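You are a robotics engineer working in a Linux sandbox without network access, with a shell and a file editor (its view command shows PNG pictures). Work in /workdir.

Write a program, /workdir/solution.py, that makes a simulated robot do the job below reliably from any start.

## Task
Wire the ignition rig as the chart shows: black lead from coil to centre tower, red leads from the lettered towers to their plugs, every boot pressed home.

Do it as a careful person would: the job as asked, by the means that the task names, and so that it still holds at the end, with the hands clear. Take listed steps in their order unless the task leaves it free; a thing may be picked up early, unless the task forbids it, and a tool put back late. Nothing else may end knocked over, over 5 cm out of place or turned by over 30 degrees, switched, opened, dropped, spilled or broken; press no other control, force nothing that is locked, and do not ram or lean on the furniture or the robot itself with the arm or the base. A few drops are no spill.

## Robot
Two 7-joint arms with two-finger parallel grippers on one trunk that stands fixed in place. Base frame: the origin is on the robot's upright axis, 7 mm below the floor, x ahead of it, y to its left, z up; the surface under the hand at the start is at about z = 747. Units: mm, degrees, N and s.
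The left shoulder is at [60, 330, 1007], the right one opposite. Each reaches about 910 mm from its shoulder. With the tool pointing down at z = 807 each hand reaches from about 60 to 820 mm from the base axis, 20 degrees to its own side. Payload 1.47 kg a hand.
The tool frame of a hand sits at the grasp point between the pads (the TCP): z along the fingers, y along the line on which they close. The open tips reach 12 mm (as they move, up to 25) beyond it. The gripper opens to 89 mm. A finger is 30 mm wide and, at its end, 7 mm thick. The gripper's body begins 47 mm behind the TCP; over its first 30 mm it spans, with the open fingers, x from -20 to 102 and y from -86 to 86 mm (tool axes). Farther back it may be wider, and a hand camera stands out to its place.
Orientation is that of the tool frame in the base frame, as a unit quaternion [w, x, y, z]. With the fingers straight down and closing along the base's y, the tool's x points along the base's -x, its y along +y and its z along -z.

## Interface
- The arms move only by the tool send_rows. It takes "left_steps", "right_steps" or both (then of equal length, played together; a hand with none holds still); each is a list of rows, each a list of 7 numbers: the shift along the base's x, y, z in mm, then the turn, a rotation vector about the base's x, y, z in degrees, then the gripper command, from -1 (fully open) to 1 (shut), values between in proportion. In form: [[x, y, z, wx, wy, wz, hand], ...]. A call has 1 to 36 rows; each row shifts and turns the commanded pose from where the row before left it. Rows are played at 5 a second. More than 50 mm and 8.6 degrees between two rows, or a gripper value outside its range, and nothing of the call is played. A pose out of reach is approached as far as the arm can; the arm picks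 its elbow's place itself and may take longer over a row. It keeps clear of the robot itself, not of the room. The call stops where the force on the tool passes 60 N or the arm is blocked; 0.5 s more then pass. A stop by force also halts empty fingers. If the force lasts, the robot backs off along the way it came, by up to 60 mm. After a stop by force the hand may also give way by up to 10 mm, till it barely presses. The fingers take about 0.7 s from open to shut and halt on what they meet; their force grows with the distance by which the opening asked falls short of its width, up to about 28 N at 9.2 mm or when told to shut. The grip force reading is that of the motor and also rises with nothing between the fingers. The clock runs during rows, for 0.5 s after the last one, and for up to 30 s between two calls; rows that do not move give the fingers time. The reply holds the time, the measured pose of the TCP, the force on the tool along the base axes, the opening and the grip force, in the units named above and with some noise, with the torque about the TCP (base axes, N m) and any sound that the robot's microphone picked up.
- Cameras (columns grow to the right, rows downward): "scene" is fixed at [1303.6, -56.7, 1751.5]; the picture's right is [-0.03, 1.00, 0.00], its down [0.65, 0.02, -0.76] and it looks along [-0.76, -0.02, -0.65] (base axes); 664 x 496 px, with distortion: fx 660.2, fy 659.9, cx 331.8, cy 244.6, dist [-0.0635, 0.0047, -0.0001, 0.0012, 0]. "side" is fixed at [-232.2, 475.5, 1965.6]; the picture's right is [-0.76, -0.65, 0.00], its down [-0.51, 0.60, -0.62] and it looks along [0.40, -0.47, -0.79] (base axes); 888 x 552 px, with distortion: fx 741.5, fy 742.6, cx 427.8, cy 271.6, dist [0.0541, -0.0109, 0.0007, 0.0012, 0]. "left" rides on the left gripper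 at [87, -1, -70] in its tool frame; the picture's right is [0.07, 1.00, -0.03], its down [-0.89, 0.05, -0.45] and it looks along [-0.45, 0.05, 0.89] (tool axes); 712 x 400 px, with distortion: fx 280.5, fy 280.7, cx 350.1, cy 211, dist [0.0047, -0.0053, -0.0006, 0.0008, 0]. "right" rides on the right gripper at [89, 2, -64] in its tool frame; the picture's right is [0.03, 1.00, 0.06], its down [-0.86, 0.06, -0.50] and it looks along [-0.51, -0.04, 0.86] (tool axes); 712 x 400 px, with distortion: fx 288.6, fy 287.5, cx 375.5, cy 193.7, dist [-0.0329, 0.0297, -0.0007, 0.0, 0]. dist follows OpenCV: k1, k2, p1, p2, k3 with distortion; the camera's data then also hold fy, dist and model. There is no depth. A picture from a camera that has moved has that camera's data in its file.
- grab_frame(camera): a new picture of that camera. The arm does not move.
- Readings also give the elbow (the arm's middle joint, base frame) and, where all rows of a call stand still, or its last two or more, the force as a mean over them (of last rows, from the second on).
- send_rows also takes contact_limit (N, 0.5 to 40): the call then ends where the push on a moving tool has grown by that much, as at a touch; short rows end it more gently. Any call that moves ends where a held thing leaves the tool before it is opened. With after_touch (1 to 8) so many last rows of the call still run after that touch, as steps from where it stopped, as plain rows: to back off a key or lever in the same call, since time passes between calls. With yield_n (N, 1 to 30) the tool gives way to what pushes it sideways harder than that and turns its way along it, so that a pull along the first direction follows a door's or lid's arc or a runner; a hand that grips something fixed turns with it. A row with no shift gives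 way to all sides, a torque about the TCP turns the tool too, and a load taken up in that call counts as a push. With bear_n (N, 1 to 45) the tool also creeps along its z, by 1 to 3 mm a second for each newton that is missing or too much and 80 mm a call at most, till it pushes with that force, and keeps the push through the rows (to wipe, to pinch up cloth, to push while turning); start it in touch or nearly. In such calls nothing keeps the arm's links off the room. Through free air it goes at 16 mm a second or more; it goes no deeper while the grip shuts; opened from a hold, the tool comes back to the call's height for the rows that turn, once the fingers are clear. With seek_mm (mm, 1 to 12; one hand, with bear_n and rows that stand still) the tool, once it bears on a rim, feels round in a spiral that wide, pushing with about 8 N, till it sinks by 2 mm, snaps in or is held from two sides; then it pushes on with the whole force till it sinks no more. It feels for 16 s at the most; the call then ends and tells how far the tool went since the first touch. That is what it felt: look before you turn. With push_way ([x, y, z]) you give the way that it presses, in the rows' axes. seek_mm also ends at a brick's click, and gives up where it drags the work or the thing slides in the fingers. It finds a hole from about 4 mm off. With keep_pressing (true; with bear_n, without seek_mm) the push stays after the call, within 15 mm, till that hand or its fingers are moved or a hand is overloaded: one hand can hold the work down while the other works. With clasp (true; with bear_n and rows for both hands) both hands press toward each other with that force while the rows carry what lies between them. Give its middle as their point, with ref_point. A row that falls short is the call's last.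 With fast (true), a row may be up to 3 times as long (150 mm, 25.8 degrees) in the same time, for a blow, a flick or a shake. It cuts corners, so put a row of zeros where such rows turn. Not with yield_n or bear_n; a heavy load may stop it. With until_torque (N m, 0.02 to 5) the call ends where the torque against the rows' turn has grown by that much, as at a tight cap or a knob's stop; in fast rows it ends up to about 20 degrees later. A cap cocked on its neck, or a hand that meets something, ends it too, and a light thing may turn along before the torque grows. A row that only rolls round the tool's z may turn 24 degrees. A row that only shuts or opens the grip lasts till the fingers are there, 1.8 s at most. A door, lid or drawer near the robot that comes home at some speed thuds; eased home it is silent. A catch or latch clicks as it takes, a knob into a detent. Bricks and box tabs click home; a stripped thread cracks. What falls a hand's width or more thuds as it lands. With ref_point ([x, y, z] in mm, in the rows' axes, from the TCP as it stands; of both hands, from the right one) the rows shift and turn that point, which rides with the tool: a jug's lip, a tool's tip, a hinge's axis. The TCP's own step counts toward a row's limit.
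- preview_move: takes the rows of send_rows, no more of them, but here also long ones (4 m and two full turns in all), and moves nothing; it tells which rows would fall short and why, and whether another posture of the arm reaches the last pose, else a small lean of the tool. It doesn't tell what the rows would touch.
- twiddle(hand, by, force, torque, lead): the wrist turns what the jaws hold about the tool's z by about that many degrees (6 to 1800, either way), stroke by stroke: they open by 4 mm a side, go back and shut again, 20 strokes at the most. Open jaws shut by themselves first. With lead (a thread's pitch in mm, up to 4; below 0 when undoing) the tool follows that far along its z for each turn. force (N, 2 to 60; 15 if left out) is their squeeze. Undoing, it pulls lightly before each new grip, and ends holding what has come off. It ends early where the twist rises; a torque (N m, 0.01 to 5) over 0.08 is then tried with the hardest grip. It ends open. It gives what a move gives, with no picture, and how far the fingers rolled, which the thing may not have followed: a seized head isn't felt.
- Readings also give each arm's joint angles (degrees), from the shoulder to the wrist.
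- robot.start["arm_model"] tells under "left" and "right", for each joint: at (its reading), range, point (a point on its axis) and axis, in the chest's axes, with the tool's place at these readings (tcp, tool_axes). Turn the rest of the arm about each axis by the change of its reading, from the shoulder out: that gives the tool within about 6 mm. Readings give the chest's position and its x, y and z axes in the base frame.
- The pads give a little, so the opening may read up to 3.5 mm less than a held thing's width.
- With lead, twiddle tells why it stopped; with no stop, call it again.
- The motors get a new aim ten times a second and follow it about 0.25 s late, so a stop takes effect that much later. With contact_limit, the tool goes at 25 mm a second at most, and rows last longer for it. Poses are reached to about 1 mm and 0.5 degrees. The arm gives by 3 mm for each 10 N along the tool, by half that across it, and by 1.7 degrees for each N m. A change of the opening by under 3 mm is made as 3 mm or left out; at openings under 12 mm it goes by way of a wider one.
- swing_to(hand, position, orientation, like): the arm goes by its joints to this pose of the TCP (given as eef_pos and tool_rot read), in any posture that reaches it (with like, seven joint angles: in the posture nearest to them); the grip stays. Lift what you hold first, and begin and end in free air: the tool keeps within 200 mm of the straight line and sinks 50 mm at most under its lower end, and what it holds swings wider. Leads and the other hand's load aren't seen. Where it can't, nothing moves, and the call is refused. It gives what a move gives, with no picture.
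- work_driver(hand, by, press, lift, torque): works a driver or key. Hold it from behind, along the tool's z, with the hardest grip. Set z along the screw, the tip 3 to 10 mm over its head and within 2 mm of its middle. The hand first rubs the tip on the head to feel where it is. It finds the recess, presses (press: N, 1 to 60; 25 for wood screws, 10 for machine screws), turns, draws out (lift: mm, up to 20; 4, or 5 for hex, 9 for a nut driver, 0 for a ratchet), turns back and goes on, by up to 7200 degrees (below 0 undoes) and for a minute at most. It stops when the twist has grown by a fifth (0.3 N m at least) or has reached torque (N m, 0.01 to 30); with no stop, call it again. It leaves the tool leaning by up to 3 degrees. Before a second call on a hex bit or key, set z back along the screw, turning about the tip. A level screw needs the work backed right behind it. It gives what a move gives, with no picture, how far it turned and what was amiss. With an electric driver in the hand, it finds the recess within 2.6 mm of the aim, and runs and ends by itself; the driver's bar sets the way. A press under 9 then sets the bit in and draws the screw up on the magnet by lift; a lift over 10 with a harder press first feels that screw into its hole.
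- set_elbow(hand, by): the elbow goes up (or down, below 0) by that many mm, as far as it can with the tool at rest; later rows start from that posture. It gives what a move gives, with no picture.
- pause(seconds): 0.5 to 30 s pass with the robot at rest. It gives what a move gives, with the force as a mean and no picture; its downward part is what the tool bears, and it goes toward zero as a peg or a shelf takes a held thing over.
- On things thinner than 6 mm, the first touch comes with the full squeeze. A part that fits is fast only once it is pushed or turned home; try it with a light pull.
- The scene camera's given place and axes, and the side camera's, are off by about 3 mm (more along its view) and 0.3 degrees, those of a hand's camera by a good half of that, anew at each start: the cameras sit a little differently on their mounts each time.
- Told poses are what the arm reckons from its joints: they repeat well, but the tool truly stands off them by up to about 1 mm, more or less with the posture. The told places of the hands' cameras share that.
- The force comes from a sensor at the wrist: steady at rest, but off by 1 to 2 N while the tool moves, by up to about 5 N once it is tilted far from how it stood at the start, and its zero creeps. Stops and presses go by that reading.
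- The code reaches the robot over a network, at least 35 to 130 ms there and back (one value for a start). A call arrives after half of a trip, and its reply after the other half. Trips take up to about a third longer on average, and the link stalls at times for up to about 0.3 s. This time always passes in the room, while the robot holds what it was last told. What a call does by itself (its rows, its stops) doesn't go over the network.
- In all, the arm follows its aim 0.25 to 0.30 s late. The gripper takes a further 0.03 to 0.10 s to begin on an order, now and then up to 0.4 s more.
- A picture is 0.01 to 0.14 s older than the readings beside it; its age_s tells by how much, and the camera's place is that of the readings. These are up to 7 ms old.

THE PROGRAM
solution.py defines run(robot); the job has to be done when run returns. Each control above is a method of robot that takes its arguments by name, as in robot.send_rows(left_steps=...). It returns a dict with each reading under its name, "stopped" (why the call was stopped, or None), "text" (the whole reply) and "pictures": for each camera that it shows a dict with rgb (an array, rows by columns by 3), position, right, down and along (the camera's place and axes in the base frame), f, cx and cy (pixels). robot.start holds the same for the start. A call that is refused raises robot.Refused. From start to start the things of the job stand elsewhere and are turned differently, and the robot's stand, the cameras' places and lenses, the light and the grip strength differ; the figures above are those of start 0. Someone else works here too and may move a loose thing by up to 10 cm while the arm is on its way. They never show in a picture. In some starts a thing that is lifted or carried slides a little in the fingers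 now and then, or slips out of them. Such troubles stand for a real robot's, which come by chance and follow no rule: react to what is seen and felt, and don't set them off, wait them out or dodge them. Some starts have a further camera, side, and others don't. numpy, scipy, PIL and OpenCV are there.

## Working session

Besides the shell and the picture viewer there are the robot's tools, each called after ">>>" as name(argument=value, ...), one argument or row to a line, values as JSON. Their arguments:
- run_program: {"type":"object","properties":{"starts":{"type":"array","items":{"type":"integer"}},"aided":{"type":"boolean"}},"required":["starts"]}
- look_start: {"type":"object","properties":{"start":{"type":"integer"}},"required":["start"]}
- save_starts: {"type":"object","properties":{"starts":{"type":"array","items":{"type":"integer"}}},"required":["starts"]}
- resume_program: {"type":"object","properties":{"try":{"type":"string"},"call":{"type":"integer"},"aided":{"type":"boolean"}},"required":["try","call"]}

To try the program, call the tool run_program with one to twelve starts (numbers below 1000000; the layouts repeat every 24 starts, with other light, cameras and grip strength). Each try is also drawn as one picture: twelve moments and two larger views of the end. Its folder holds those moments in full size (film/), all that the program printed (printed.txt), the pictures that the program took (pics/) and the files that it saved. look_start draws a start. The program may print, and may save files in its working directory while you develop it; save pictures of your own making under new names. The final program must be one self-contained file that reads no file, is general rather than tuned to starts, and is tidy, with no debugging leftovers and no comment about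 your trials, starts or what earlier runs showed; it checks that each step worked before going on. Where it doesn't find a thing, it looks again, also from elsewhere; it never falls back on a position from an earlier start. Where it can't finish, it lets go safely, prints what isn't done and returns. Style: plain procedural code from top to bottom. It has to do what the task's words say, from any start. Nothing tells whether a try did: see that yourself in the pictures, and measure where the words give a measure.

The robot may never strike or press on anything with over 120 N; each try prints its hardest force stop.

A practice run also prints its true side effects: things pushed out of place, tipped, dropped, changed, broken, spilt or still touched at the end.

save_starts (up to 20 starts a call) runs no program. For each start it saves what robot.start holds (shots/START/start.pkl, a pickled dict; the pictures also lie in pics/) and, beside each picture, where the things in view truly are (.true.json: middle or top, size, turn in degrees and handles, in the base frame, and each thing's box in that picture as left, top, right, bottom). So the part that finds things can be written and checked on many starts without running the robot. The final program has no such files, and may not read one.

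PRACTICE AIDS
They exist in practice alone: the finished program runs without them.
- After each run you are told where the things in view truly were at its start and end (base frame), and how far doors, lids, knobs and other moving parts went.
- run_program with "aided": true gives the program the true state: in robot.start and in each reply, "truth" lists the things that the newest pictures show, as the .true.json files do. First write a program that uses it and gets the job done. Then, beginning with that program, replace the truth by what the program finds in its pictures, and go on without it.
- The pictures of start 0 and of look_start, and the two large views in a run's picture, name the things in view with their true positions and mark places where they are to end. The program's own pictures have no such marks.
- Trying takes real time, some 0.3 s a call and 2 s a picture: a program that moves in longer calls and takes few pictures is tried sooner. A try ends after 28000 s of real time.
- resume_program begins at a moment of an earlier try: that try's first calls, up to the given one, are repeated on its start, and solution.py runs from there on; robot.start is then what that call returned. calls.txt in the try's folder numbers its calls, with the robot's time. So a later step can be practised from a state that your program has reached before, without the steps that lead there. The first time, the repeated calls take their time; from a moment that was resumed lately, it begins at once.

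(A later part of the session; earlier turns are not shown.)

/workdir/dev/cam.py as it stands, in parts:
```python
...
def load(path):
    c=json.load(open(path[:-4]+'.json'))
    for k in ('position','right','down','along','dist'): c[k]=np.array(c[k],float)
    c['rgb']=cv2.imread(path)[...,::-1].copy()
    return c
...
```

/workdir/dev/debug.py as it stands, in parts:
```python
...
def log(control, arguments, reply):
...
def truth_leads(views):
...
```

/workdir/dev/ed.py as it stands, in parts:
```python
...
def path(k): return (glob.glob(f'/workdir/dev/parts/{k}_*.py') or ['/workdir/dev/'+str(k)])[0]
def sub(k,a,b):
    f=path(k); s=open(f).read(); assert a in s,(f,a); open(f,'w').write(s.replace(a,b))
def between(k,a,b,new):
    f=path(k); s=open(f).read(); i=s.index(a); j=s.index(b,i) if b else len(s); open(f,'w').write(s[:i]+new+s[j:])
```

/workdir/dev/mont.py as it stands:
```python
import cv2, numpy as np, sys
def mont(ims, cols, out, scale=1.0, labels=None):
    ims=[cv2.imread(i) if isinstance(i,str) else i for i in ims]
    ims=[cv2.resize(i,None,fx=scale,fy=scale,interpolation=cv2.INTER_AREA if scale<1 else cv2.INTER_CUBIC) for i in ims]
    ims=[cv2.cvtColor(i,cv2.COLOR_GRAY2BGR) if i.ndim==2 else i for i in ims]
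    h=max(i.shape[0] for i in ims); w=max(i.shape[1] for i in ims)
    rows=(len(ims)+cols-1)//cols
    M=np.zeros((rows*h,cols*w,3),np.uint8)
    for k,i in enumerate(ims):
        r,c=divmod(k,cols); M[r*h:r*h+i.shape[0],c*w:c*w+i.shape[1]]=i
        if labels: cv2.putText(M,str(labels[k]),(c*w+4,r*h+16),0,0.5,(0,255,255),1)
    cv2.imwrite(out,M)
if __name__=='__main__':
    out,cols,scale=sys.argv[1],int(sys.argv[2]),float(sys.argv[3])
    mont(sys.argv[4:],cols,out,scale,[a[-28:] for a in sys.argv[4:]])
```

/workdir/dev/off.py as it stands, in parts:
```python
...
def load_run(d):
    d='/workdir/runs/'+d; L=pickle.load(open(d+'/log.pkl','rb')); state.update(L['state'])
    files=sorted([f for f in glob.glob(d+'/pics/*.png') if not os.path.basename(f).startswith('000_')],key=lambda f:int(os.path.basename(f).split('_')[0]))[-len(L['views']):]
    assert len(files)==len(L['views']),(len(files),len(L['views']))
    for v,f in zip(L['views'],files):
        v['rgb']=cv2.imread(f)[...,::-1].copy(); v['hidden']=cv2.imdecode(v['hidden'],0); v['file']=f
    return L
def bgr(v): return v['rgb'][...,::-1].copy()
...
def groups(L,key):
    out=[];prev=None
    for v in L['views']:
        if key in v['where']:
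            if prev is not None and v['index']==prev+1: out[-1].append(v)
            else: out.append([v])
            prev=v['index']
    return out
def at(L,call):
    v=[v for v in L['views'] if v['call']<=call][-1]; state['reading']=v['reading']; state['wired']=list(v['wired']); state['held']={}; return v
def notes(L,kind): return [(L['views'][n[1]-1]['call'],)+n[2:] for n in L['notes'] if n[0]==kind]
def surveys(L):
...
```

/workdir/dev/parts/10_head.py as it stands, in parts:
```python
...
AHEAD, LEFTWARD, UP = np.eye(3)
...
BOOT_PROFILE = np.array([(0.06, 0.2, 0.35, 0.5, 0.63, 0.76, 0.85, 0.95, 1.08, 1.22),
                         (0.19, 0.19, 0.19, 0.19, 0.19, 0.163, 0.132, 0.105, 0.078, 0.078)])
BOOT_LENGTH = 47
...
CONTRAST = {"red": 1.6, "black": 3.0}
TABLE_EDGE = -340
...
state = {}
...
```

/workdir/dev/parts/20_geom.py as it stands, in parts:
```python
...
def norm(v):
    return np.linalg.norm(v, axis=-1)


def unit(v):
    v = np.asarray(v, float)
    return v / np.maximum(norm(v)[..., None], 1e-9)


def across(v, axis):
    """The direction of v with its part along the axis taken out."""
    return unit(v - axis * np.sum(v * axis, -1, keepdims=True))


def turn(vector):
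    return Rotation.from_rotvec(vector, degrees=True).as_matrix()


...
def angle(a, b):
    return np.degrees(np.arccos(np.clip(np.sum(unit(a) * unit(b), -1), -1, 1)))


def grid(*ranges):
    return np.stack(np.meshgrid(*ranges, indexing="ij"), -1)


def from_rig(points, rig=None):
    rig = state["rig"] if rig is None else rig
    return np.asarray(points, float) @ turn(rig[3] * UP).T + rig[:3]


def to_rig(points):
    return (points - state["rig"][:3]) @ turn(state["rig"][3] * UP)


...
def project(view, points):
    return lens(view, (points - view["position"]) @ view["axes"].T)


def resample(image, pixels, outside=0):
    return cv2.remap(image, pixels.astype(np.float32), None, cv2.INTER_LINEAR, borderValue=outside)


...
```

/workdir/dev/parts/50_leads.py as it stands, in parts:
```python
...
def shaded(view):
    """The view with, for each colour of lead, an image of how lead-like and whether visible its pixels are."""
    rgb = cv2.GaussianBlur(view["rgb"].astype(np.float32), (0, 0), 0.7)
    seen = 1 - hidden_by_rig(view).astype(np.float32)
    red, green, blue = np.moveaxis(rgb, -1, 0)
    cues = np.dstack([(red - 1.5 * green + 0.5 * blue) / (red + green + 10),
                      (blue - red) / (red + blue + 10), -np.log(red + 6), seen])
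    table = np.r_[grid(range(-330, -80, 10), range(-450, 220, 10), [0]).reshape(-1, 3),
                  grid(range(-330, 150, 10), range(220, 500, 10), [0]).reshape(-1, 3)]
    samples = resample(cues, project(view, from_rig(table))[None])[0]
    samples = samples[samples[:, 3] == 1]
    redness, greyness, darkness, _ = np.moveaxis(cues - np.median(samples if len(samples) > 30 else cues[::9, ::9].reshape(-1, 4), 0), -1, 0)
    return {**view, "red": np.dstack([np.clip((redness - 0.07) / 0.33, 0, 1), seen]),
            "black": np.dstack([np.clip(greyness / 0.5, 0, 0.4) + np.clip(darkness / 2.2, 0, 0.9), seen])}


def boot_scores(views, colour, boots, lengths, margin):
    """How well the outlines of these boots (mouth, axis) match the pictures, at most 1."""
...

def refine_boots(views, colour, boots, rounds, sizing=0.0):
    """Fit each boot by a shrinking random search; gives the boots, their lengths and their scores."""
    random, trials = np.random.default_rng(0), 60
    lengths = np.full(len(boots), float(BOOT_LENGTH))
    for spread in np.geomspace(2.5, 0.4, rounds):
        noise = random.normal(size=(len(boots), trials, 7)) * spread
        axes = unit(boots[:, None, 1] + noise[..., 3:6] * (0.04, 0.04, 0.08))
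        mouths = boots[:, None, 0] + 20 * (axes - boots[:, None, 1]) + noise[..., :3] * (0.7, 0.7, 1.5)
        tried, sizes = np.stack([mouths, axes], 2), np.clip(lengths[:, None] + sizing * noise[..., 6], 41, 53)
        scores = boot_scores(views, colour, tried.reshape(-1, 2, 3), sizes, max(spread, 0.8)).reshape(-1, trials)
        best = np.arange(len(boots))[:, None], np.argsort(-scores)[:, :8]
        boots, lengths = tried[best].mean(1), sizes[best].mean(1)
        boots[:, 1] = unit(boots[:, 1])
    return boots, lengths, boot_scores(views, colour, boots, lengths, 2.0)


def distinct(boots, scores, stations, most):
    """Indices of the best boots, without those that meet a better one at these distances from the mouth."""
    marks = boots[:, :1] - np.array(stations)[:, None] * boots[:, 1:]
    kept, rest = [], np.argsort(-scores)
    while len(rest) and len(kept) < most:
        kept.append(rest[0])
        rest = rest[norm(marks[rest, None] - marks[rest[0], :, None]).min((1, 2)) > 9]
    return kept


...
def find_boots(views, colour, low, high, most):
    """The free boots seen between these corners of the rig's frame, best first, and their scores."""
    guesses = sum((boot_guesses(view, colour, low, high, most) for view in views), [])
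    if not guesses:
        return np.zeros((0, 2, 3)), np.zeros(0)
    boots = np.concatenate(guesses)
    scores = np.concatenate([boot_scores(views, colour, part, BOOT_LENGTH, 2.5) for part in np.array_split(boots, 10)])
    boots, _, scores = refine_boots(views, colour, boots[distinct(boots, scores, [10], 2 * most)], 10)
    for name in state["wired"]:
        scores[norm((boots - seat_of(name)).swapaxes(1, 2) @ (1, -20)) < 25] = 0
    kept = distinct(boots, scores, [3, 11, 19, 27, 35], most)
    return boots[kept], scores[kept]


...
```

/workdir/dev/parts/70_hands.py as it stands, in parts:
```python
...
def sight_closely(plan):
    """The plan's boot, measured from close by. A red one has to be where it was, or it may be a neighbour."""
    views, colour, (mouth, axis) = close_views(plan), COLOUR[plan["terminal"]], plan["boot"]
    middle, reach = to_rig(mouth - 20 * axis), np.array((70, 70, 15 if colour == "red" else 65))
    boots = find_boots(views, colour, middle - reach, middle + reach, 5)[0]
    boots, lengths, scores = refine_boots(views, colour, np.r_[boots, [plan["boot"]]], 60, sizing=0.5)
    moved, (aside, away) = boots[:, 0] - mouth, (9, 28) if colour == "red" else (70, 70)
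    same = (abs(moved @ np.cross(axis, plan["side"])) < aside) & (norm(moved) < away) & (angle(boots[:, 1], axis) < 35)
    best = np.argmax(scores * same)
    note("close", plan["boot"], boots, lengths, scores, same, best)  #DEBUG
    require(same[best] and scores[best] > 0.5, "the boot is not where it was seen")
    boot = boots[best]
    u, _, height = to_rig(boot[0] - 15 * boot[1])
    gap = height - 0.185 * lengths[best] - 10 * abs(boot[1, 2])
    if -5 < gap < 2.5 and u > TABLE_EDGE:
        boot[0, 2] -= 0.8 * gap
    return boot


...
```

View /workdir/v/a.png

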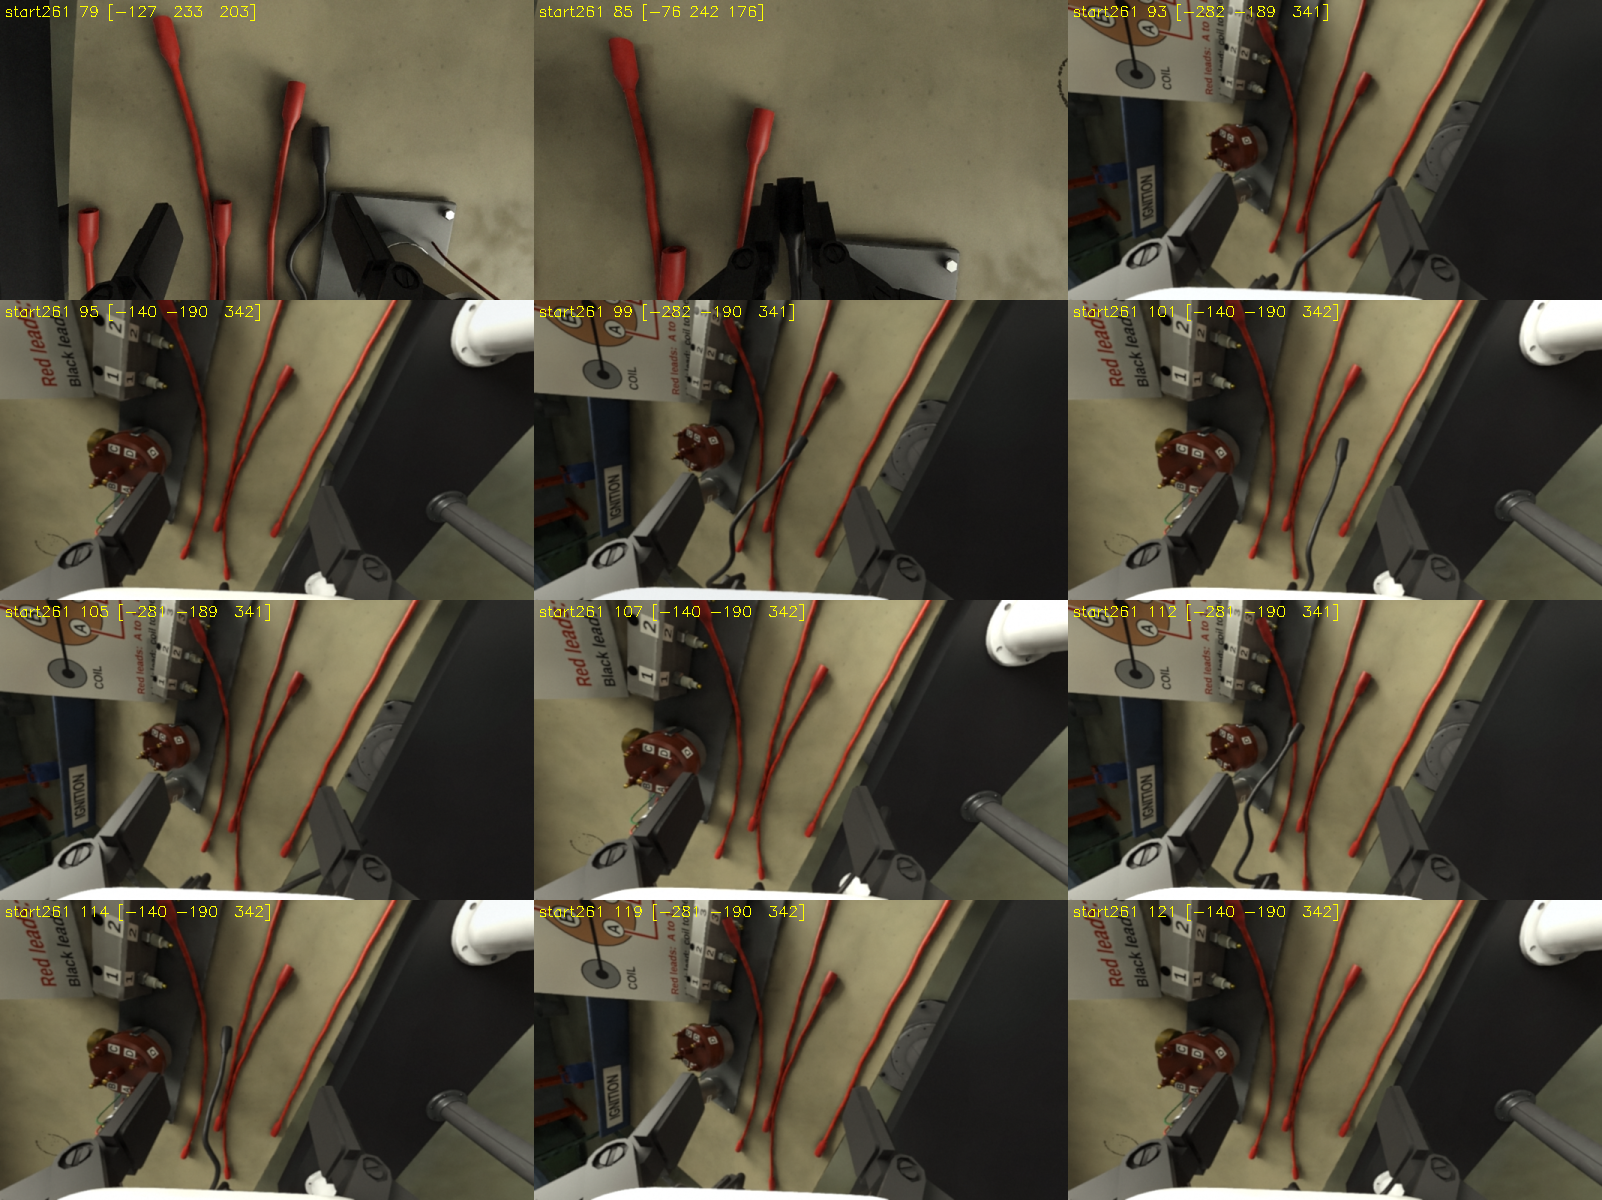

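```bash
cd /workdir/dev; cat > t23.py <<'E'
from off import *
for d in sys.argv[1:]:
    L=load_run(d); print(d)
    for g in groups(L,'wire_black_lead/look'):
        for v in g[::2]:
            ls=[l for l in truth_leads([v,L['views'][v['index']+1]]) if l[0]=='bla']
            print(v['call'],[(to_rig(l[1][0]).astype(int),l[1][1]@turn(state['rig'][3]*UP)) for l in ls])
        if ls: print(to_rig(ls[0][2]).astype(int).tolist())
E
python3 t23.py 017_start261 $(cd ../runs; ls -d *start141 *start250 *start259)
```

```text
017_start261
93 [(array([-296,  -91,   85]), array([-0.2, -0.6, -0.7])), (array([-200,  140,  144]), array([-0. ,  0.5, -0.9]))]
99 [(array([-199, -108,   78]), array([-0. , -0.6, -0.8])), (array([-200,  140,  144]), array([-0.2,  0.4, -0.9]))]
105 [(array([-379,  -32,   77]), array([-0.4, -0.5, -0.8])), (array([-200,  141,  144]), array([ 0.2,  0.5, -0.9]))]
112 [(array([-125,  -99,   66]), array([ 0.2, -0.6, -0.8])), (array([-198,  140,  144]), array([-0.3,  0.5, -0.8]))]
119 [(array([-413,    9,   66]), array([-0.5, -0.3, -0.8])), (array([-200,  139,  143]), array([ 0.3,  0.4, -0.8]))]
[[-391, 23, 99], [-391, 23, 99], [-213, 122, 179], [-213, 122, 179]]
242 [(array([-201,  140,  145]), array([-0. ,  0.5, -0.9])), (array([-214, -114,   96]), array([ 0.1, -0.7, -0.7]))]
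248 [(array([-200,  141,  146]), array([-0.2,  0.5, -0.8])), (array([-114, -100,   89]), array([ 0.4, -0.6, -0.7]))]
254 [(array([-199,  141,  144]), array([ 0.2,  0.5, -0.9])), (array([-312,  -89,   89]), array([-0.2, -0.7, -0.7]))]
261 [(array([-200,  140,  145]), array([-0.4,  0.5, -0.8])), (array([-52, -68,  75]), array([ 0.5, -0.5, -0.7]))]
268 [(array([-201,  142,  144]), array([ 0.3,  0.5, -0.8])), (array([-364,  -55,   75]), array([-0.3, -0.6, -0.7]))]
[[-352, -29, 105], [-352, -29, 105], [-214, 122, 178], [-214, 122, 178]]
320 [(array([-199,  140,  145]), array([ 0. ,  0.5, -0.9])), (array([-216, -114,   99]), array([ 0.1, -0.7, -0.7]))]
326 [(array([-198,  139,  144]), array([-0.2,  0.4, -0.9])), (array([-116, -102,   93]), array([ 0.4, -0.6, -0.7]))]
332 [(array([-200,  141,  144]), array([ 0.2,  0.5, -0.9])), (array([-318,  -85,   93]), array([-0.2, -0.7, -0.7]))]
339 [(array([-199,  140,  144]), array([-0.3,  0.4, -0.8])), (array([-58, -74,  80]), array([ 0.5, -0.5, -0.7]))]
346 [(array([-198,  140,  145]), array([ 0.4,  0.4, -0.8])), (array([-372,  -50,   81]), array([-0.3, -0.6, -0.7]))]
[[-359, -26, 111], [-359, -26, 111], [-214, 122, 179], [-214, 122, 179]]
397 [(array([-199,  140,  144]), array([ 0. ,  0.4, -0.9])), (array([-226, -113,  100]), array([ 0.1, -0.7, -0.7]))]
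403 [(array([-198,  140,  145]), array([-0.2,  0.4, -0.9])), (array([-120, -103,   93]), array([ 0.4, -0.6, -0.7]))]
409 [(array([-199,  141,  145]), array([ 0.2,  0.5, -0.9])), (array([-320,  -84,   92]), array([-0.2, -0.6, -0.8]))]
416 [(array([-199,  140,  145]), array([-0.3,  0.4, -0.8])), (array([-56, -71,  80]), array([ 0.5, -0.4, -0.8]))]
423 [(array([-198,  140,  145]), array([ 0.4,  0.4, -0.8])), (array([-372,  -49,   80]), array([-0.3, -0.6, -0.7]))]
[[-359, -25, 110], [-359, -25, 110], [-214, 122, 179], [-214, 122, 179]]
472 [(array([-199,  140,  146]), array([ 0. ,  0.5, -0.9])), (array([-218, -112,  100]), array([ 0.2, -0.6, -0.8]))]
478 [(array([-197,  141,  146]), array([-0.1,  0.5, -0.9])), (array([-123, -102,   94]), array([ 0.4, -0.5, -0.8]))]
484 [(array([-199,  141,  146]), array([ 0.2,  0.5, -0.9])), (array([-319,  -84,   95]), array([-0.1, -0.7, -0.7]))]
491 [(array([-200,  140,  146]), array([-0.3,  0.4, -0.8])), (array([-59, -72,  80]), array([ 0.4, -0.4, -0.8]))]
498 [(array([-198,  141,  146]), array([ 0.4,  0.4, -0.8])), (array([-373,  -48,   81]), array([-0.3, -0.6, -0.8]))]
[[-360, -24, 113], [-360, -24, 113], [-214, 123, 180], [-214, 123, 180]]
013_start141
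92 [(array([-299,  -89,   80]), array([-0.2, -0.6, -0.8])), (array([-199,  139,  142]), array([ 0. ,  0.5, -0.9]))]
98 [(array([-200, -109,   74]), array([-0. , -0.6, -0.8])), (array([-199,  139,  142]), array([-0.2,  0.4, -0.9]))]
104 [(array([-382,  -32,   75]), array([-0.5, -0.4, -0.8])), (array([-198,  137,  141]), array([ 0.2,  0.4, -0.9]))]
[[-362, -13, 106], [-362, -13, 106], [-207, 120, 178], [-207, 120, 178]]
154 [(array([-305,  -89,   91]), array([-0.3, -0.6, -0.8])), (array([-201,  140,  143]), array([-0. ,  0.5, -0.9]))]
160 [(array([-195, -112,   85]), array([ 0. , -0.6, -0.8])), (array([-199,  140,  142]), array([-0.2,  0.4, -0.9]))]
166 [(array([-377,  -41,   86]), array([-0.4, -0.5, -0.8])), (array([-200,  139,  142]), array([ 0.2,  0.5, -0.9]))]
[[-360, -21, 117], [-360, -21, 117], [-207, 120, 178], [-207, 120, 178]]
217 [(array([-302,  -92,   92]), array([-0.3, -0.6, -0.8])), (array([-201,  137,  143]), array([-0. ,  0.4, -0.9]))]
223 [(array([-191, -114,   86]), array([-0. , -0.6, -0.8])), (array([-200,  137,  142]), array([-0.2,  0.4, -0.9]))]
229 [(array([-373,  -45,   86]), array([-0.4, -0.5, -0.8])), (array([-199,  139,  144]), array([ 0.2,  0.5, -0.8]))]
[[-357, -26, 118], [-357, -26, 118], [-208, 119, 178], [-208, 119, 178]]
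284 [(array([-200,  140,  145]), array([ 0. ,  0.5, -0.8])), (array([-215, -114,   92]), array([ 0.1, -0.7, -0.7]))]
290 [(array([-200,  139,  145]), array([-0.2,  0.5, -0.9])), (array([-113,  -99,   85]), array([ 0.3, -0.6, -0.7]))]
296 [(array([-199,  141,  145]), array([ 0.2,  0.5, -0.8])), (array([-311,  -88,   86]), array([-0.2, -0.7, -0.7]))]
[[-304, -62, 116], [-304, -62, 116], [-208, 119, 179], [-208, 119, 179]]
349 [(array([-201,  139,  143]), array([-0. ,  0.4, -0.9])), (array([-214, -112,   95]), array([ 0.2, -0.6, -0.8]))]
355 [(array([-199,  141,  144]), array([-0.2,  0.5, -0.9])), (array([-117, -101,   89]), array([ 0.3, -0.5, -0.8]))]
361 [(array([-200,  139,  143]), array([ 0.2,  0.5, -0.9])), (array([-317,  -85,   89]), array([-0.2, -0.6, -0.8]))]
[[-311, -61, 121], [-311, -61, 121], [-207, 120, 179], [-207, 120, 179]]
412 [(array([-201,  137,  142]), array([-0. ,  0.4, -0.9])), (array([-225, -114,   98]), array([ 0.1, -0.7, -0.8]))]
418 [(array([-199,  139,  143]), array([-0.2,  0.4, -0.9])), (array([-122, -102,   91]), array([ 0.3, -0.5, -0.8]))]
424 [(array([-199,  138,  142]), array([ 0.2,  0.4, -0.9])), (array([-320,  -85,   92]), array([-0.2, -0.6, -0.8]))]
[[-314, -60, 123], [-314, -60, 123], [-208, 120, 178], [-208, 120, 178]]
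475 [(array([-199,  141,  144]), array([ 0. ,  0.5, -0.9])), (array([-223, -110,   97]), array([ 0.1, -0.6, -0.8]))]
481 [(array([-199,  141,  145]), array([-0.2,  0.5, -0.9])), (array([-125, -101,   92]), array([ 0.3, -0.5, -0.8]))]
487 [(array([-199,  141,  145]), array([ 0.2,  0.5, -0.9])), (array([-321,  -83,   93]), array([-0.2, -0.6, -0.8]))]
[[-315, -57, 124], [-315, -57, 124], [-207, 121, 180], [-207, 121, 180]]
017_start250
94 [(array([-319,  -51,   41]), array([-0.3, -0.5, -0.8])), (array([-199,  138,  144]), array([ 0. ,  0.5, -0.9]))]
100 [(array([-229,  -84,   34]), array([-0.1, -0.5, -0.9])), (array([-198,  139,  145]), array([-0.2,  0.5, -0.8]))]
[[-224, -62, 71], [-224, -62, 71], [-190, 117, 180], [-190, 117, 180]]
017_start259
98 [(array([-76, -47,  54]), array([ 0.3, -0.3, -0.9])), (array([-199,  141,  145]), array([ 0. ,  0.5, -0.9]))]
104 [(array([-47, -27,  45]), array([ 0.3, -0.3, -0.9])), (array([-201,  140,  145]), array([-0.2,  0.5, -0.9]))]
110 [(array([-167,  -83,   50]), array([ 0.2, -0.4, -0.9])), (array([-199,  140,  144]), array([ 0.2,  0.5, -0.9]))]
[[-209, 120, 182], [-174, -64, 88], [-174, -64, 88], [-209, 120, 182]]
```

```bash
cd /workdir/dev; cat > t24.py <<'E'
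from off import *
L=load_run(sys.argv[1]); ims=[];lab=[]
for c in map(int,sys.argv[2:]):
    v=at(L,c); vs=[shaded(w) for w in L['views'][v['index']:v['index']+2]]
    ls=[l for l in truth_leads(vs) if l[0]=='bla']
    b=min(ls,key=lambda l:angle(l[1][0]-vs[0]['position'],vs[0]['axes'][2]))[1]
    r=refine_boots(vs,'black',b[None],30,0.5)
    print(c,to_rig(b[0]),boot_scores(vs,'black',b[None],47,2.0),[boot_scores([w],'black',r[0],r[1],2.0) for w in vs],r[2]*100,r[1],norm(r[0][0,0]-b[0]))
    for w in vs:
        x,y=project(w,b[0]-20*b[1]).astype(int); 
        for im in (bgr(w),np.uint8(np.clip(np.dstack([w['black'][...,0]*200]*2+[w['black'][...,0]*200+100*(1-w['black'][...,1])]),0,255))):
            im=cv2.copyMakeBorder(im,60,60,60,60,0)[y+10:y+110,x+10:x+110]
            ims.append(cv2.resize(im,None,fx=3.5,fy=3.5,interpolation=cv2.INTER_NEAREST)); lab.append(str(w['call']))
mont(ims,4,'../v/a.png',1,lab)
E
python3 t24.py 017_start261 99 242 320
```

```text
99 [-199.5 -108.8   78.3] [0.5] [array([0.5]), array([0.8])] [68.3] [41.] 0.7898480688410005
242 [-214.8 -114.4   96.5] [0.5] [array([0.6]), array([0.8])] [69.9] [41.1] 0.9927255493891872
320 [-216.8 -114.4   99.4] [0.4] [array([0.6]), array([0.8])] [70.6] [41.1] 3.4366533942560955
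```

View /workdir/v/a.png

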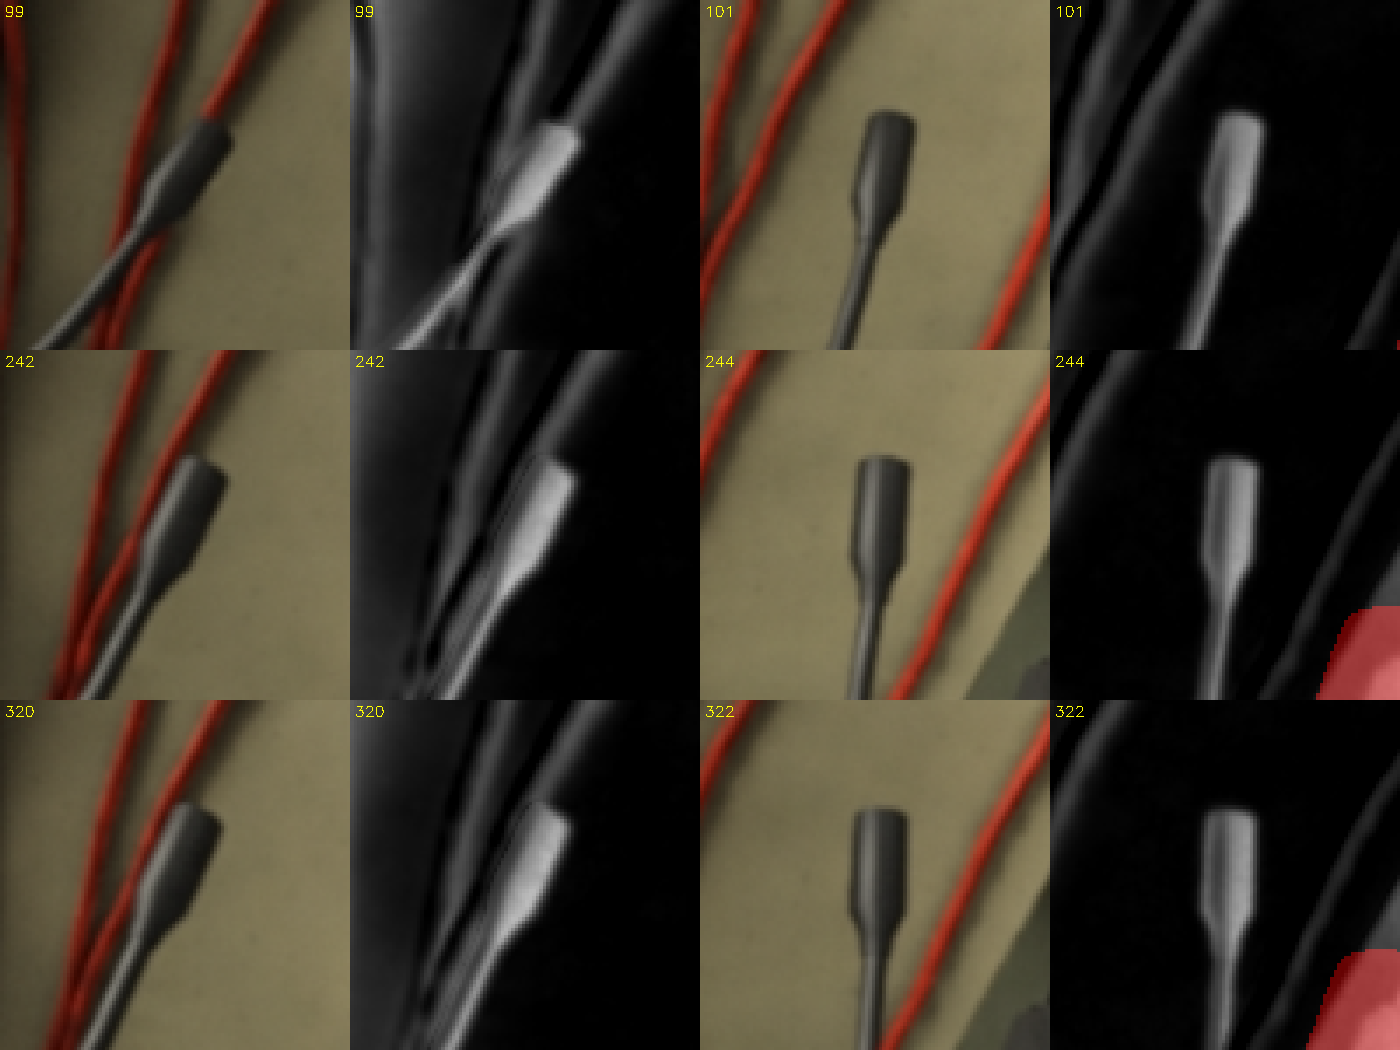

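```bash
cd /workdir/dev; cat > t25.py <<'E'
import glob,pickle,numpy as np
for f in sorted(glob.glob('../runs/01[2-7]*/log.pkl')):
    L=pickle.load(open(f,'rb')); s=set()
    for v in L['views'][:25]:
        for t in v['truth'] or []:
            if 'boot' in t['name']: s.add((t['name'][:3],)+tuple(t['size'][1:]))
    print(f[8:20],sorted(s))
E
python3 t25.py | sort -t_ -k2 -u
```

```text
012_start0/l [('bla', 19.0, 50.0), ('red', 19.0, 50.0)]
013_start120 [('bla', 19.0, 50.0), ('red', 19.0, 50.0)]
013_start125 [('bla', 19.0, 49.0), ('red', 19.0, 49.0)]
013_start128 [('bla', 19.0, 47.0), ('red', 19.0, 47.0)]
013_start129 [('bla', 18.0, 46.0), ('red', 18.0, 46.0)]
012_start13/ [('bla', 19.0, 49.0), ('red', 19.0, 49.0)]
013_start133 [('bla', 19.0, 49.0), ('red', 19.0, 49.0)]
013_start141 [('bla', 17.0, 43.0), ('red', 17.0, 43.0)]
012_start21/ [('bla', 17.0, 43.0), ('red', 17.0, 43.0)]
017_start250 [('bla', 18.0, 45.0), ('red', 18.0, 45.0)]
017_start251 [('bla', 19.0, 49.0), ('red', 19.0, 49.0)]
017_start253 [('bla', 19.0, 49.0), ('red', 19.0, 49.0)]
017_start254 [('bla', 17.0, 44.0), ('red', 17.0, 44.0)]
017_start257 [('bla', 19.0, 49.0), ('red', 19.0, 49.0)]
017_start259 [('bla', 18.0, 46.0), ('red', 18.0, 46.0)]
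017_start260 [('bla', 19.0, 49.0), ('red', 19.0, 49.0)]
017_start261 [('bla', 17.0, 43.0), ('red', 17.0, 43.0)]
017_start262 [('bla', 19.0, 49.0), ('red', 19.0, 49.0)]
012_start3/l [('bla', 18.0, 46.0), ('red', 18.0, 46.0)]
012_start5/l [('bla', 19.0, 49.0), ('red', 19.0, 49.0)]
012_start7/l [('bla', 18.0, 46.0), ('red', 18.0, 46.0)]
```

```bash
cd /workdir/dev; cat ed.py; cat > t26.py <<'E'
from off import *
for d in sorted(os.path.basename(os.path.dirname(f)) for f in glob.glob('../runs/01[37]*/log.pkl')):
    L=load_run(d); g=surveys(L)[0]; at(L,g[-1]['call']); views=[shaded(v) for v in g]
    true=[t['size'][2] for v in g for t in v['truth'] if 'boot' in t['name']][0]
    t=time.time(); b,s=find_boots(views,'red',(-330,-540,0),(-60,480,40),6)
    r=refine_boots(views,'red',b,30,0.5)
    cl=[n[3][n[6]] for n in notes(L,'close')]
    print(d,true,round(np.median(r[1]),1),r[1],(100*r[2]).astype(int),round(time.time()-t,1),'close',np.round(cl[:5],0))
E
python3 t26.py
```

```text
import glob
def path(k): return (glob.glob(f'/workdir/dev/parts/{k}_*.py') or ['/workdir/dev/'+str(k)])[0]
def sub(k,a,b):
    f=path(k); s=open(f).read(); assert a in s,(f,a); open(f,'w').write(s.replace(a,b))
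def between(k,a,b,new):
    f=path(k); s=open(f).read(); i=s.index(a); j=s.index(b,i) if b else len(s); open(f,'w').write(s[:i]+new+s[j:])
013_start120 50.0 50.8 [50.5 50.8 50.7 52.3 49.9 51.6] [81 79 76 80 71 70] 0.8 close [49. 47. 52. 52. 51.]
013_start125 49.0 51.5 [51.3 51.9 51.7 44.8 46.2 51.9] [82 84 84 76 76 81] 0.8 close [48. 47. 50. 51. 50.]
013_start128 47.0 50.5 [50.1 50.5 50.7 50.5 52.9 46.8] [83 83 80 74 79 70] 0.9 close [45. 45. 51. 49. 50.]
013_start129 46.0 48.4 [48.1 48.4 49.  49.1 48.4 47.1] [87 87 87 86 83 82] 0.8 close [45. 44. 49. 48. 48.]
013_start133 49.0 52.8 [52.6 50.5 52.9 50.2 53.  53. ] [85 79 84 77 78 73] 0.8 close [48. 47. 51. 52. 52.]
013_start141 43.0 45.0 [45.5 46.3 44.8 44.1 45.2 42.4] [86 84 84 75 71 70] 0.8 close [42. 42. 42. 42. 42.]
017_start250 45.0 47.4 [49.4 48.9 46.9 47.4 46.  47.4] [86 85 78 76 76 73] 0.8 close [45. 43. 48. 47. 48.]
017_start251 49.0 52.3 [52.8 52.5 52.2 53.  51.7 50. ] [85 85 81 85 77 74] 0.8 close [48. 47. 52. 52. 51.]
017_start253 49.0 52.8 [52.8 50.4 52.8 51.2 53.  53. ] [86 78 84 79 82 77] 0.8 close [48. 46. 52. 51. 52.]
017_start254 44.0 46.9 [46.9 47.6 47.  47.9 44.9 45.8] [82 82 81 81 80 78] 0.8 close [42. 42. 45. 46. 46.]
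017_start257 49.0 51.8 [51.4 52.2 50.6 52.6 52.9 47.7] [85 84 79 85 83 71] 0.8 close [51. 48. 51. 50. 51.]
017_start259 46.0 49.3 [49.2 49.8 49.4 49.9 48.2 46.8] [86 86 84 84 76 76] 0.8 close [46. 44. 48. 48. 48.]
017_start260 49.0 48.6 [50.  48.5 49.8 42.2 48.7 44.2] [81 79 75 72 68 61] 0.8 close [47. 49. 46. 50. 49.]
017_start261 43.0 45.2 [45.3 45.1 47.  43.9 45.5 43.2] [86 85 85 78 77 74] 0.7 close [42. 44. 44. 42. 42.]
017_start262 49.0 50.3 [50.8 49.8 51.3 48.6 51.7 48.8] [86 84 87 80 86 80] 0.8 close [48. 47. 51. 50. 50.]
```

```bash
cd /workdir/dev; cat > t27.py <<'E'
from off import *
def outline(im,w,b,l,col,o,k):
    s=unit(np.cross(b[1],w['position']-b[0])); a,r=BOOT_PROFILE
    p=np.r_[(b[0]-l*a[:,None]*b[1]+l*r[:,None]*s)[::-1],[b[0]+l*r[0]*s,b[0]-l*r[0]*s],b[0]-l*a[:,None]*b[1]-l*r[:,None]*s]
    cv2.polylines(im,[np.int32((project(w,p)-o+.5)*k)],False,col,1)
ims=[];lab=[]
for a in sys.argv[1:]:
    if '_' in a: L=load_run(a); continue
    c,prior,boots,lengths,scores,same,best=[n for n in notes(L,'close') if n[0]>=int(a)][0]
    v=at(L,c); vs=[shaded(w) for w in L['views'][v['index']-1:v['index']+1]]
    l=min(truth_leads(vs),key=lambda l:norm(l[1][0]-prior[0])); b=l[1]; col='black' if l[0]=='bla' else 'red'
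    print(c,to_rig(b[0]),to_rig(prior[0]),to_rig(boots[best][0]),scores*100,lengths)
    for w in vs:
        x,y=project(w,b[0]-20*b[1]).astype(int); 
        for im in (bgr(w),np.uint8(np.clip(np.dstack([w[col][...,0]*200]*2+[w[col][...,0]*200+100*(1-w[col][...,1])]),0,255))):
            im=cv2.copyMakeBorder(im,60,60,60,60,0)[y:y+120,x:x+120]
            im=cv2.resize(im,None,fx=3,fy=3,interpolation=cv2.INTER_NEAREST)
            outline(im,w,boots[best],lengths[best],(0,255,255),(x-60,y-60),3)
            ims.append(im); lab.append(str(w['call']))
mont(ims,4,'../v/a.png',1,lab)
E
python3 t27.py 017_start261 147 183
```

```text
154 [-157.4  300.8   11.2] [-156.7  300.9    6.6] [-158.7  300.4    0.8] [65.8 60.7 43.7 65.5] [44.3 41.  41.  42.8]
190 [-156.1  300.7   11.2] [-157.1  300.8    7.2] [-159.2  300.5   -0.8] [68.  61.9 45.4 63.9] [43.5 41.  41.  42.4]
```

View /workdir/v/a.png

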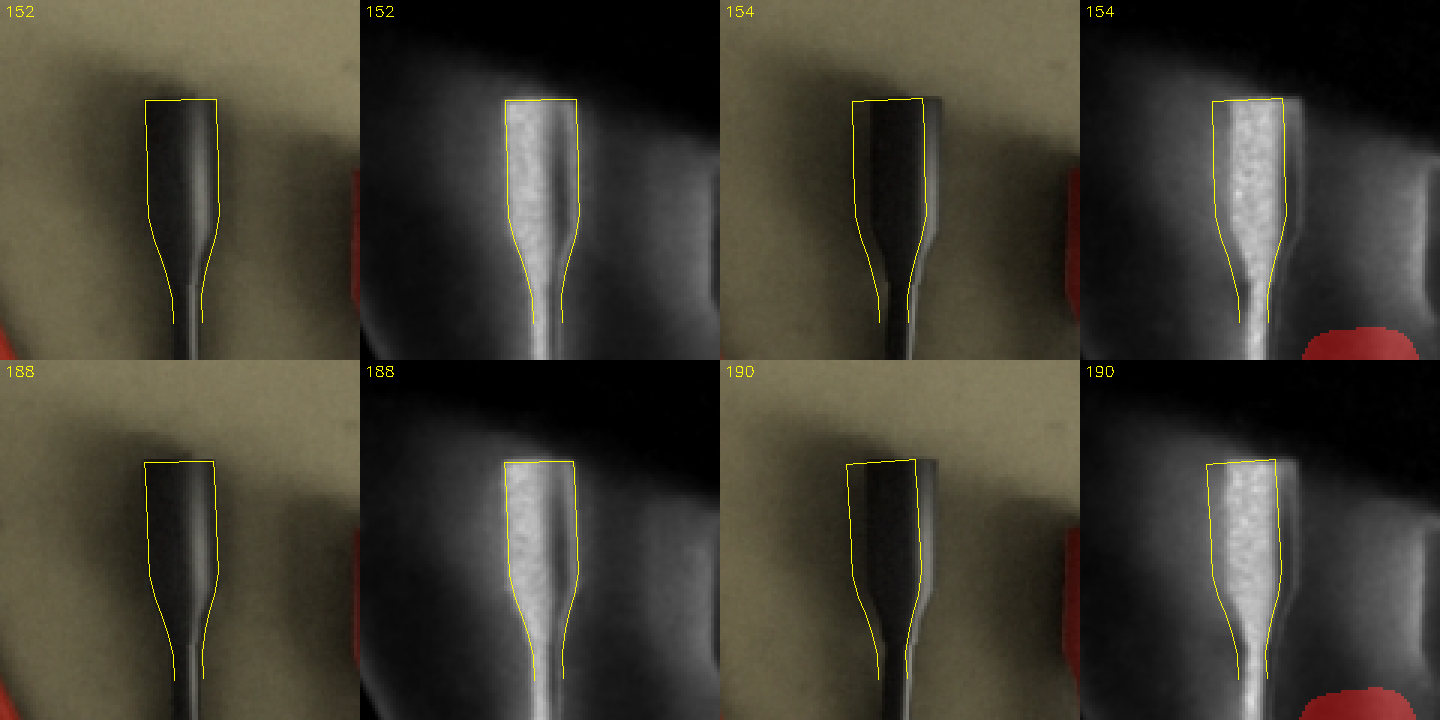

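```bash
cd /workdir/dev; cat > t28.py <<'E'
from off import *
cases=[]
for d in sorted(os.path.basename(os.path.dirname(f)) for f in glob.glob('../runs/01[2-7]*/log.pkl')):
    try: L=load_run(d)
    except Exception as e: print(d,e); continue
    st=dict(L['state'])
    for c,prior,boots,lengths,scores,same,best in notes(L,'close'):
        v=at(L,c); vs=L['views'][v['index']-1:v['index']+1]; ls=truth_leads(vs)
        if not ls: continue
        l=min(ls,key=lambda l:norm(l[1][0]-prior[0]))
        if l[0]=='bla': cases.append(dict(kind='close',run=d,call=c,st=st,views=vs,prior=prior,true=[l[1]]))
    for g in groups(L,'wire_black_lead/look'):
        for v in g[::2]:
            vs=L['views'][v['index']:v['index']+2]; ls=[l[1] for l in truth_leads(vs) if l[0]=='bla' and to_rig(l[1][0])[1]<90]
            if ls and -310<to_rig(ls[0][0])[0]<-90 and v['call']<300: cases.append(dict(kind='hang',run=d,call=v['call'],st=st,views=vs,true=ls))
    for g in surveys(L)[:3]:
        if not g[0]['wired']: cases.append(dict(kind='survey',run=d,call=g[0]['call'],st=st,views=g,true=[l[1] for l in truth_leads(g) if l[0]=='bla']))
pickle.dump(cases,open('/tmp/black.pkl','wb'))
from collections import Counter; print(Counter(c['kind'] for c in cases))
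seen=set()
for c in cases:
    if c['kind']!='close' or (c['run'],c['views'][0]['hand']) in seen: continue
    seen.add((c['run'],c['views'][0]['hand'])); state.update(c['st']); v=c['views'][0]; b=c['true'][0]
    s=unit(np.cross(b[1],v['position']-b[0])); g=grid(np.arange(4,28,1.),np.arange(-6,6.1,.5)).reshape(-1,2)
    rgb=cv2.GaussianBlur(v['rgb'].astype(np.float32),(0,0),.7)
    px=resample(rgb,project(v,b[0]-g[:,:1]*b[1]+g[:,1:]*s)[None])[0]
    t=resample(rgb,project(v,from_rig(grid(range(-320,-90,10),range(-300,400,10),[0]).reshape(-1,3)))[None])[0]; t=np.median(t[t[:,0]>0],0)
    f=lambda p:(p[...,2]-p[...,0])/(p[...,2]+p[...,0]+10)
    print(c['run'],v['hand'][0],'table',t.astype(int),int(100*f(t)),'boot r',np.percentile(px[:,0],(10,50,95)).astype(int),'grey',(100*(np.percentile(f(px),(5,50,95))-f(t))).astype(int))
E
python3 t28.py
```

```text
Counter({'close': 60, 'hang': 36, 'survey': 28})
012_start0 l table [103  76  39] -42 boot r [ 26  52 107] grey [27 28 30]
012_start0 r table [89 74 35] -40 boot r [21 32 44] grey [21 26 27]
012_start13 l table [137  99  69] -31 boot r [ 25  38 106] grey [20 24 25]
012_start13 r table [110  84  59] -28 boot r [22 32 47] grey [20 24 25]
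012_start21 l table [72 61 34] -32 boot r [17 28 53] grey [20 23 25]
012_start21 r table [77 67 36] -32 boot r [15 27 88] grey [24 27 29]
012_start3 l table [103  73  53] -30 boot r [20 25 72] grey [11 16 18]
012_start3 r table [107  82  59] -27 boot r [22 37 62] grey [ 9 13 15]
012_start5 l table [106  99  72] -17 boot r [24 35 67] grey [15 19 20]
012_start5 r table [90 82 63] -16 boot r [13 25 45] grey [15 18 22]
012_start7 l table [114  89  54] -33 boot r [30 36 68] grey [24 26 28]
012_start7 r table [93 78 46] -31 boot r [20 35 62] grey [26 29 31]
013_start120 l table [122  94  70] -25 boot r [ 33  55 115] grey [19 21 22]
013_start120 r table [93 78 59] -21 boot r [24 36 57] grey [18 21 22]
013_start125 l table [120  88  69] -25 boot r [21 29 67] grey [15 17 18]
013_start125 r table [108  86  66] -22 boot r [17 27 42] grey [12 17 19]
013_start128 l table [120  83  55] -35 boot r [20 24 28] grey [22 26 27]
013_start128 r table [101  78  54] -27 boot r [16 25 62] grey [13 19 23]
013_start129 l table [115  82  58] -31 boot r [23 30 37] grey [17 21 23]
013_start129 r table [116  90  62] -28 boot r [29 44 62] grey [11 15 17]
013_start133 l table [78 73 52] -18 boot r [16 23 72] grey [12 17 19]
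013_start133 r table [88 76 53] -23 boot r [18 25 37] grey [11 17 21]
013_start141 l table [100  85  62] -22 boot r [27 36 76] grey [14 17 19]
017_start250 l table [124 102  68] -27 boot r [31 39 55] grey [19 21 22]
017_start250 r table [116  98  62] -28 boot r [24 36 66] grey [13 23 25]
017_start251 l table [74 57 37] -30 boot r [19 27 88] grey [21 25 26]
017_start251 r table [72 61 41] -25 boot r [18 28 38] grey [19 22 24]
017_start253 l table [95 80 55] -25 boot r [20 31 65] grey [15 18 20]
017_start253 r table [115  94  66] -25 boot r [25 33 46] grey [15 18 20]
017_start254 l table [108  94  63] -24 boot r [24 29 48] grey [13 17 18]
017_start254 r table [99 88 66] -18 boot r [20 31 48] grey [12 17 19]
017_start257 l table [90 67 56] -21 boot r [17 20 39] grey [22 25 27]
017_start257 r table [88 79 69] -11 boot r [14 23 45] grey [10 16 19]
017_start259 l table [91 77 52] -25 boot r [19 26 72] grey [15 20 22]
017_start259 r table [105  76  62] -24 boot r [18 34 80] grey [12 20 22]
017_start260 l table [71 53 46] -19 boot r [14 18 23] grey [14 17 20]
017_start260 r table [91 73 55] -22 boot r [27 45 83] grey [15 19 20]
017_start261 l table [96 86 63] -19 boot r [19 30 75] grey [10 14 16]
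017_start262 l table [98 83 59] -23 boot r [20 25 49] grey [21 23 25]
017_start262 r table [115  91  61] -28 boot r [20 32 50] grey [19 24 27]
```

```bash
cd /workdir/dev; python3 - <<'E'
from ed import *
between(50,'def refine_boots','def distinct','''def refine_boots(views, colour, boots, rounds):
    """Fit each boot, above the table, by a shrinking random search; gives the boots, their lengths and scores."""
    random, trials = np.random.default_rng(0), 60
    lengths = np.full(len(boots), float(BOOT_LENGTH))
    for spread in np.geomspace(2.5, 0.4, rounds):
        noise = random.normal(size=(len(boots), trials, 7)) * spread
        axes = unit(boots[:, None, 1] + noise[..., 3:6] * (0.04, 0.04, 0.08))
        mouths = boots[:, None, 0] + 20 * (axes - boots[:, None, 1]) + noise[..., :3] * (0.7, 0.7, 1.5)
        u, _, z = np.moveaxis(to_rig(mouths), -1, 0)
        mouths[..., 2] += np.maximum(FLOOR - z, 0) * (u > TABLE_EDGE)
        tried, sizes = np.stack([mouths, axes], 2), np.clip(lengths[:, None] + SIZING * noise[..., 6], 41, 53)
        scores = boot_scores(views, colour, tried.reshape(-1, 2, 3), sizes, max(spread, 0.8)).reshape(-1, trials)
        best = np.arange(len(boots))[:, None], np.argsort(-scores)[:, :8]
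        boots, lengths = tried[best].mean(1), sizes[best].mean(1)
        boots[:, 1] = unit(boots[:, 1])
    return boots, lengths, boot_scores(views, colour, boots, lengths, 2.0)


''')
sub(50,'np.clip(greyness / 0.5, 0, 0.4) + np.clip(darkness / 2.2, 0, 0.9)','CUE(greyness, darkness)')
sub(50,'[10], 2 * most)], 10)','[10], 2 * most)], ROUNDS)')
sub(70,', 60, sizing=0.5)',', 60)')
E
cat > t29.py <<'E'
from off import *
cases=pickle.load(open('/tmp/black.pkl','rb'))
C={'old':lambda g,d:np.clip(g/.5,0,.4)+np.clip(d/2.2,0,.9),
   'a':lambda g,d:np.clip((g-.02)/.25,0,.6)+np.clip(d/3,0,.6),
   'b':lambda g,d:np.clip((g-.02)/.18,0,.7)+np.clip(d/4,0,.4),
   'c':lambda g,d:np.clip((g-.03)/.18,0,.5)+np.clip(d/3,0,.6)}
for spec in sys.argv[1:]:
    cue,SIZING,ROUNDS,FLOOR,con=spec.split(','); CUE=C[cue]; SIZING=float(SIZING); ROUNDS=int(ROUNDS); FLOOR=float(FLOOR); CONTRAST['black']=float(con)
    R={'close':[],'hang':[],'survey':[]}
    for c in cases:
        state.update(c['st']); state['wired']=c['views'][0]['wired']; vs=[shaded(v) for v in c['views']]
        if c['kind']=='close':
            close_views=lambda plan:vs
            try: b=sight_closely({'terminal':'coil','boot':c['prior'],'side':across(-UP,c['prior'][1])}); R['close'].append((norm(b[0]-c['true'][0][0]),angle(b[1],c['true'][0][1])))
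            except RuntimeError: R['close'].append((99,99))
        else:
            b,s=find_boots(vs,'black',*(((-330,-220,0),(-40,100,160)) if c['kind']=='hang' else ((-420,-400,0),(60,400,100))),8)
            ok=np.array([(norm(b[:,0]-t[0])<14)&(angle(b[:,1],t[1])<30) for t in c['true']])
            for o in ok: R[c['kind']].append((100*s[o].max(initial=0),100*s[~ok.any(0)].max(initial=0)))
    print(spec); e=np.array(R['close']); print(' close',np.median(e,0),np.sort(e[:,0])[-6:],np.sort(e[:,1])[-4:])
    for k in('hang','survey'):
        e=np.array(R[k]).astype(int); print(' ',k,np.median(e,0),np.sort(e[:,0])[:10],np.sort(e[:,1])[-6:],np.sort(e[:,0]-e[:,1])[:6])
E
export OMP_NUM_THREADS=1; (python3 t29.py old,0,10,-99,3 old,1,14,6,3 c,1,14,6,3 > /tmp/o1 &  python3 t29.py a,1,14,6,3 b,1,14,6,3 a,1,14,6,2.2 > /tmp/o2; wait); cat /tmp/o1 /tmp/o2
```

```text
Traceback (most recent call last):
  File "/workdir/dev/t29.py", line 11, in <module>
    state.update(c['st']); state['wired']=c['views'][0]['wired']; vs=[shaded(v) for v in c['views']]
                                                                      ~~~~~~^^^
  File "/workdir/dev/parts/50_leads.py", line 27, in shaded
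    "black": np.dstack([CUE(greyness, darkness), seen])}
                        ^^^
NameError: name 'CUE' is not defined
Traceback (most recent call last):
  File "/workdir/dev/t29.py", line 11, in <module>
    state.update(c['st']); state['wired']=c['views'][0]['wired']; vs=[shaded(v) for v in c['views']]
                                                                      ~~~~~~^^^
  File "/workdir/dev/parts/50_leads.py", line 27, in shaded
    "black": np.dstack([CUE(greyness, darkness), seen])}
                        ^^^
NameError: name 'CUE' is not defined
```

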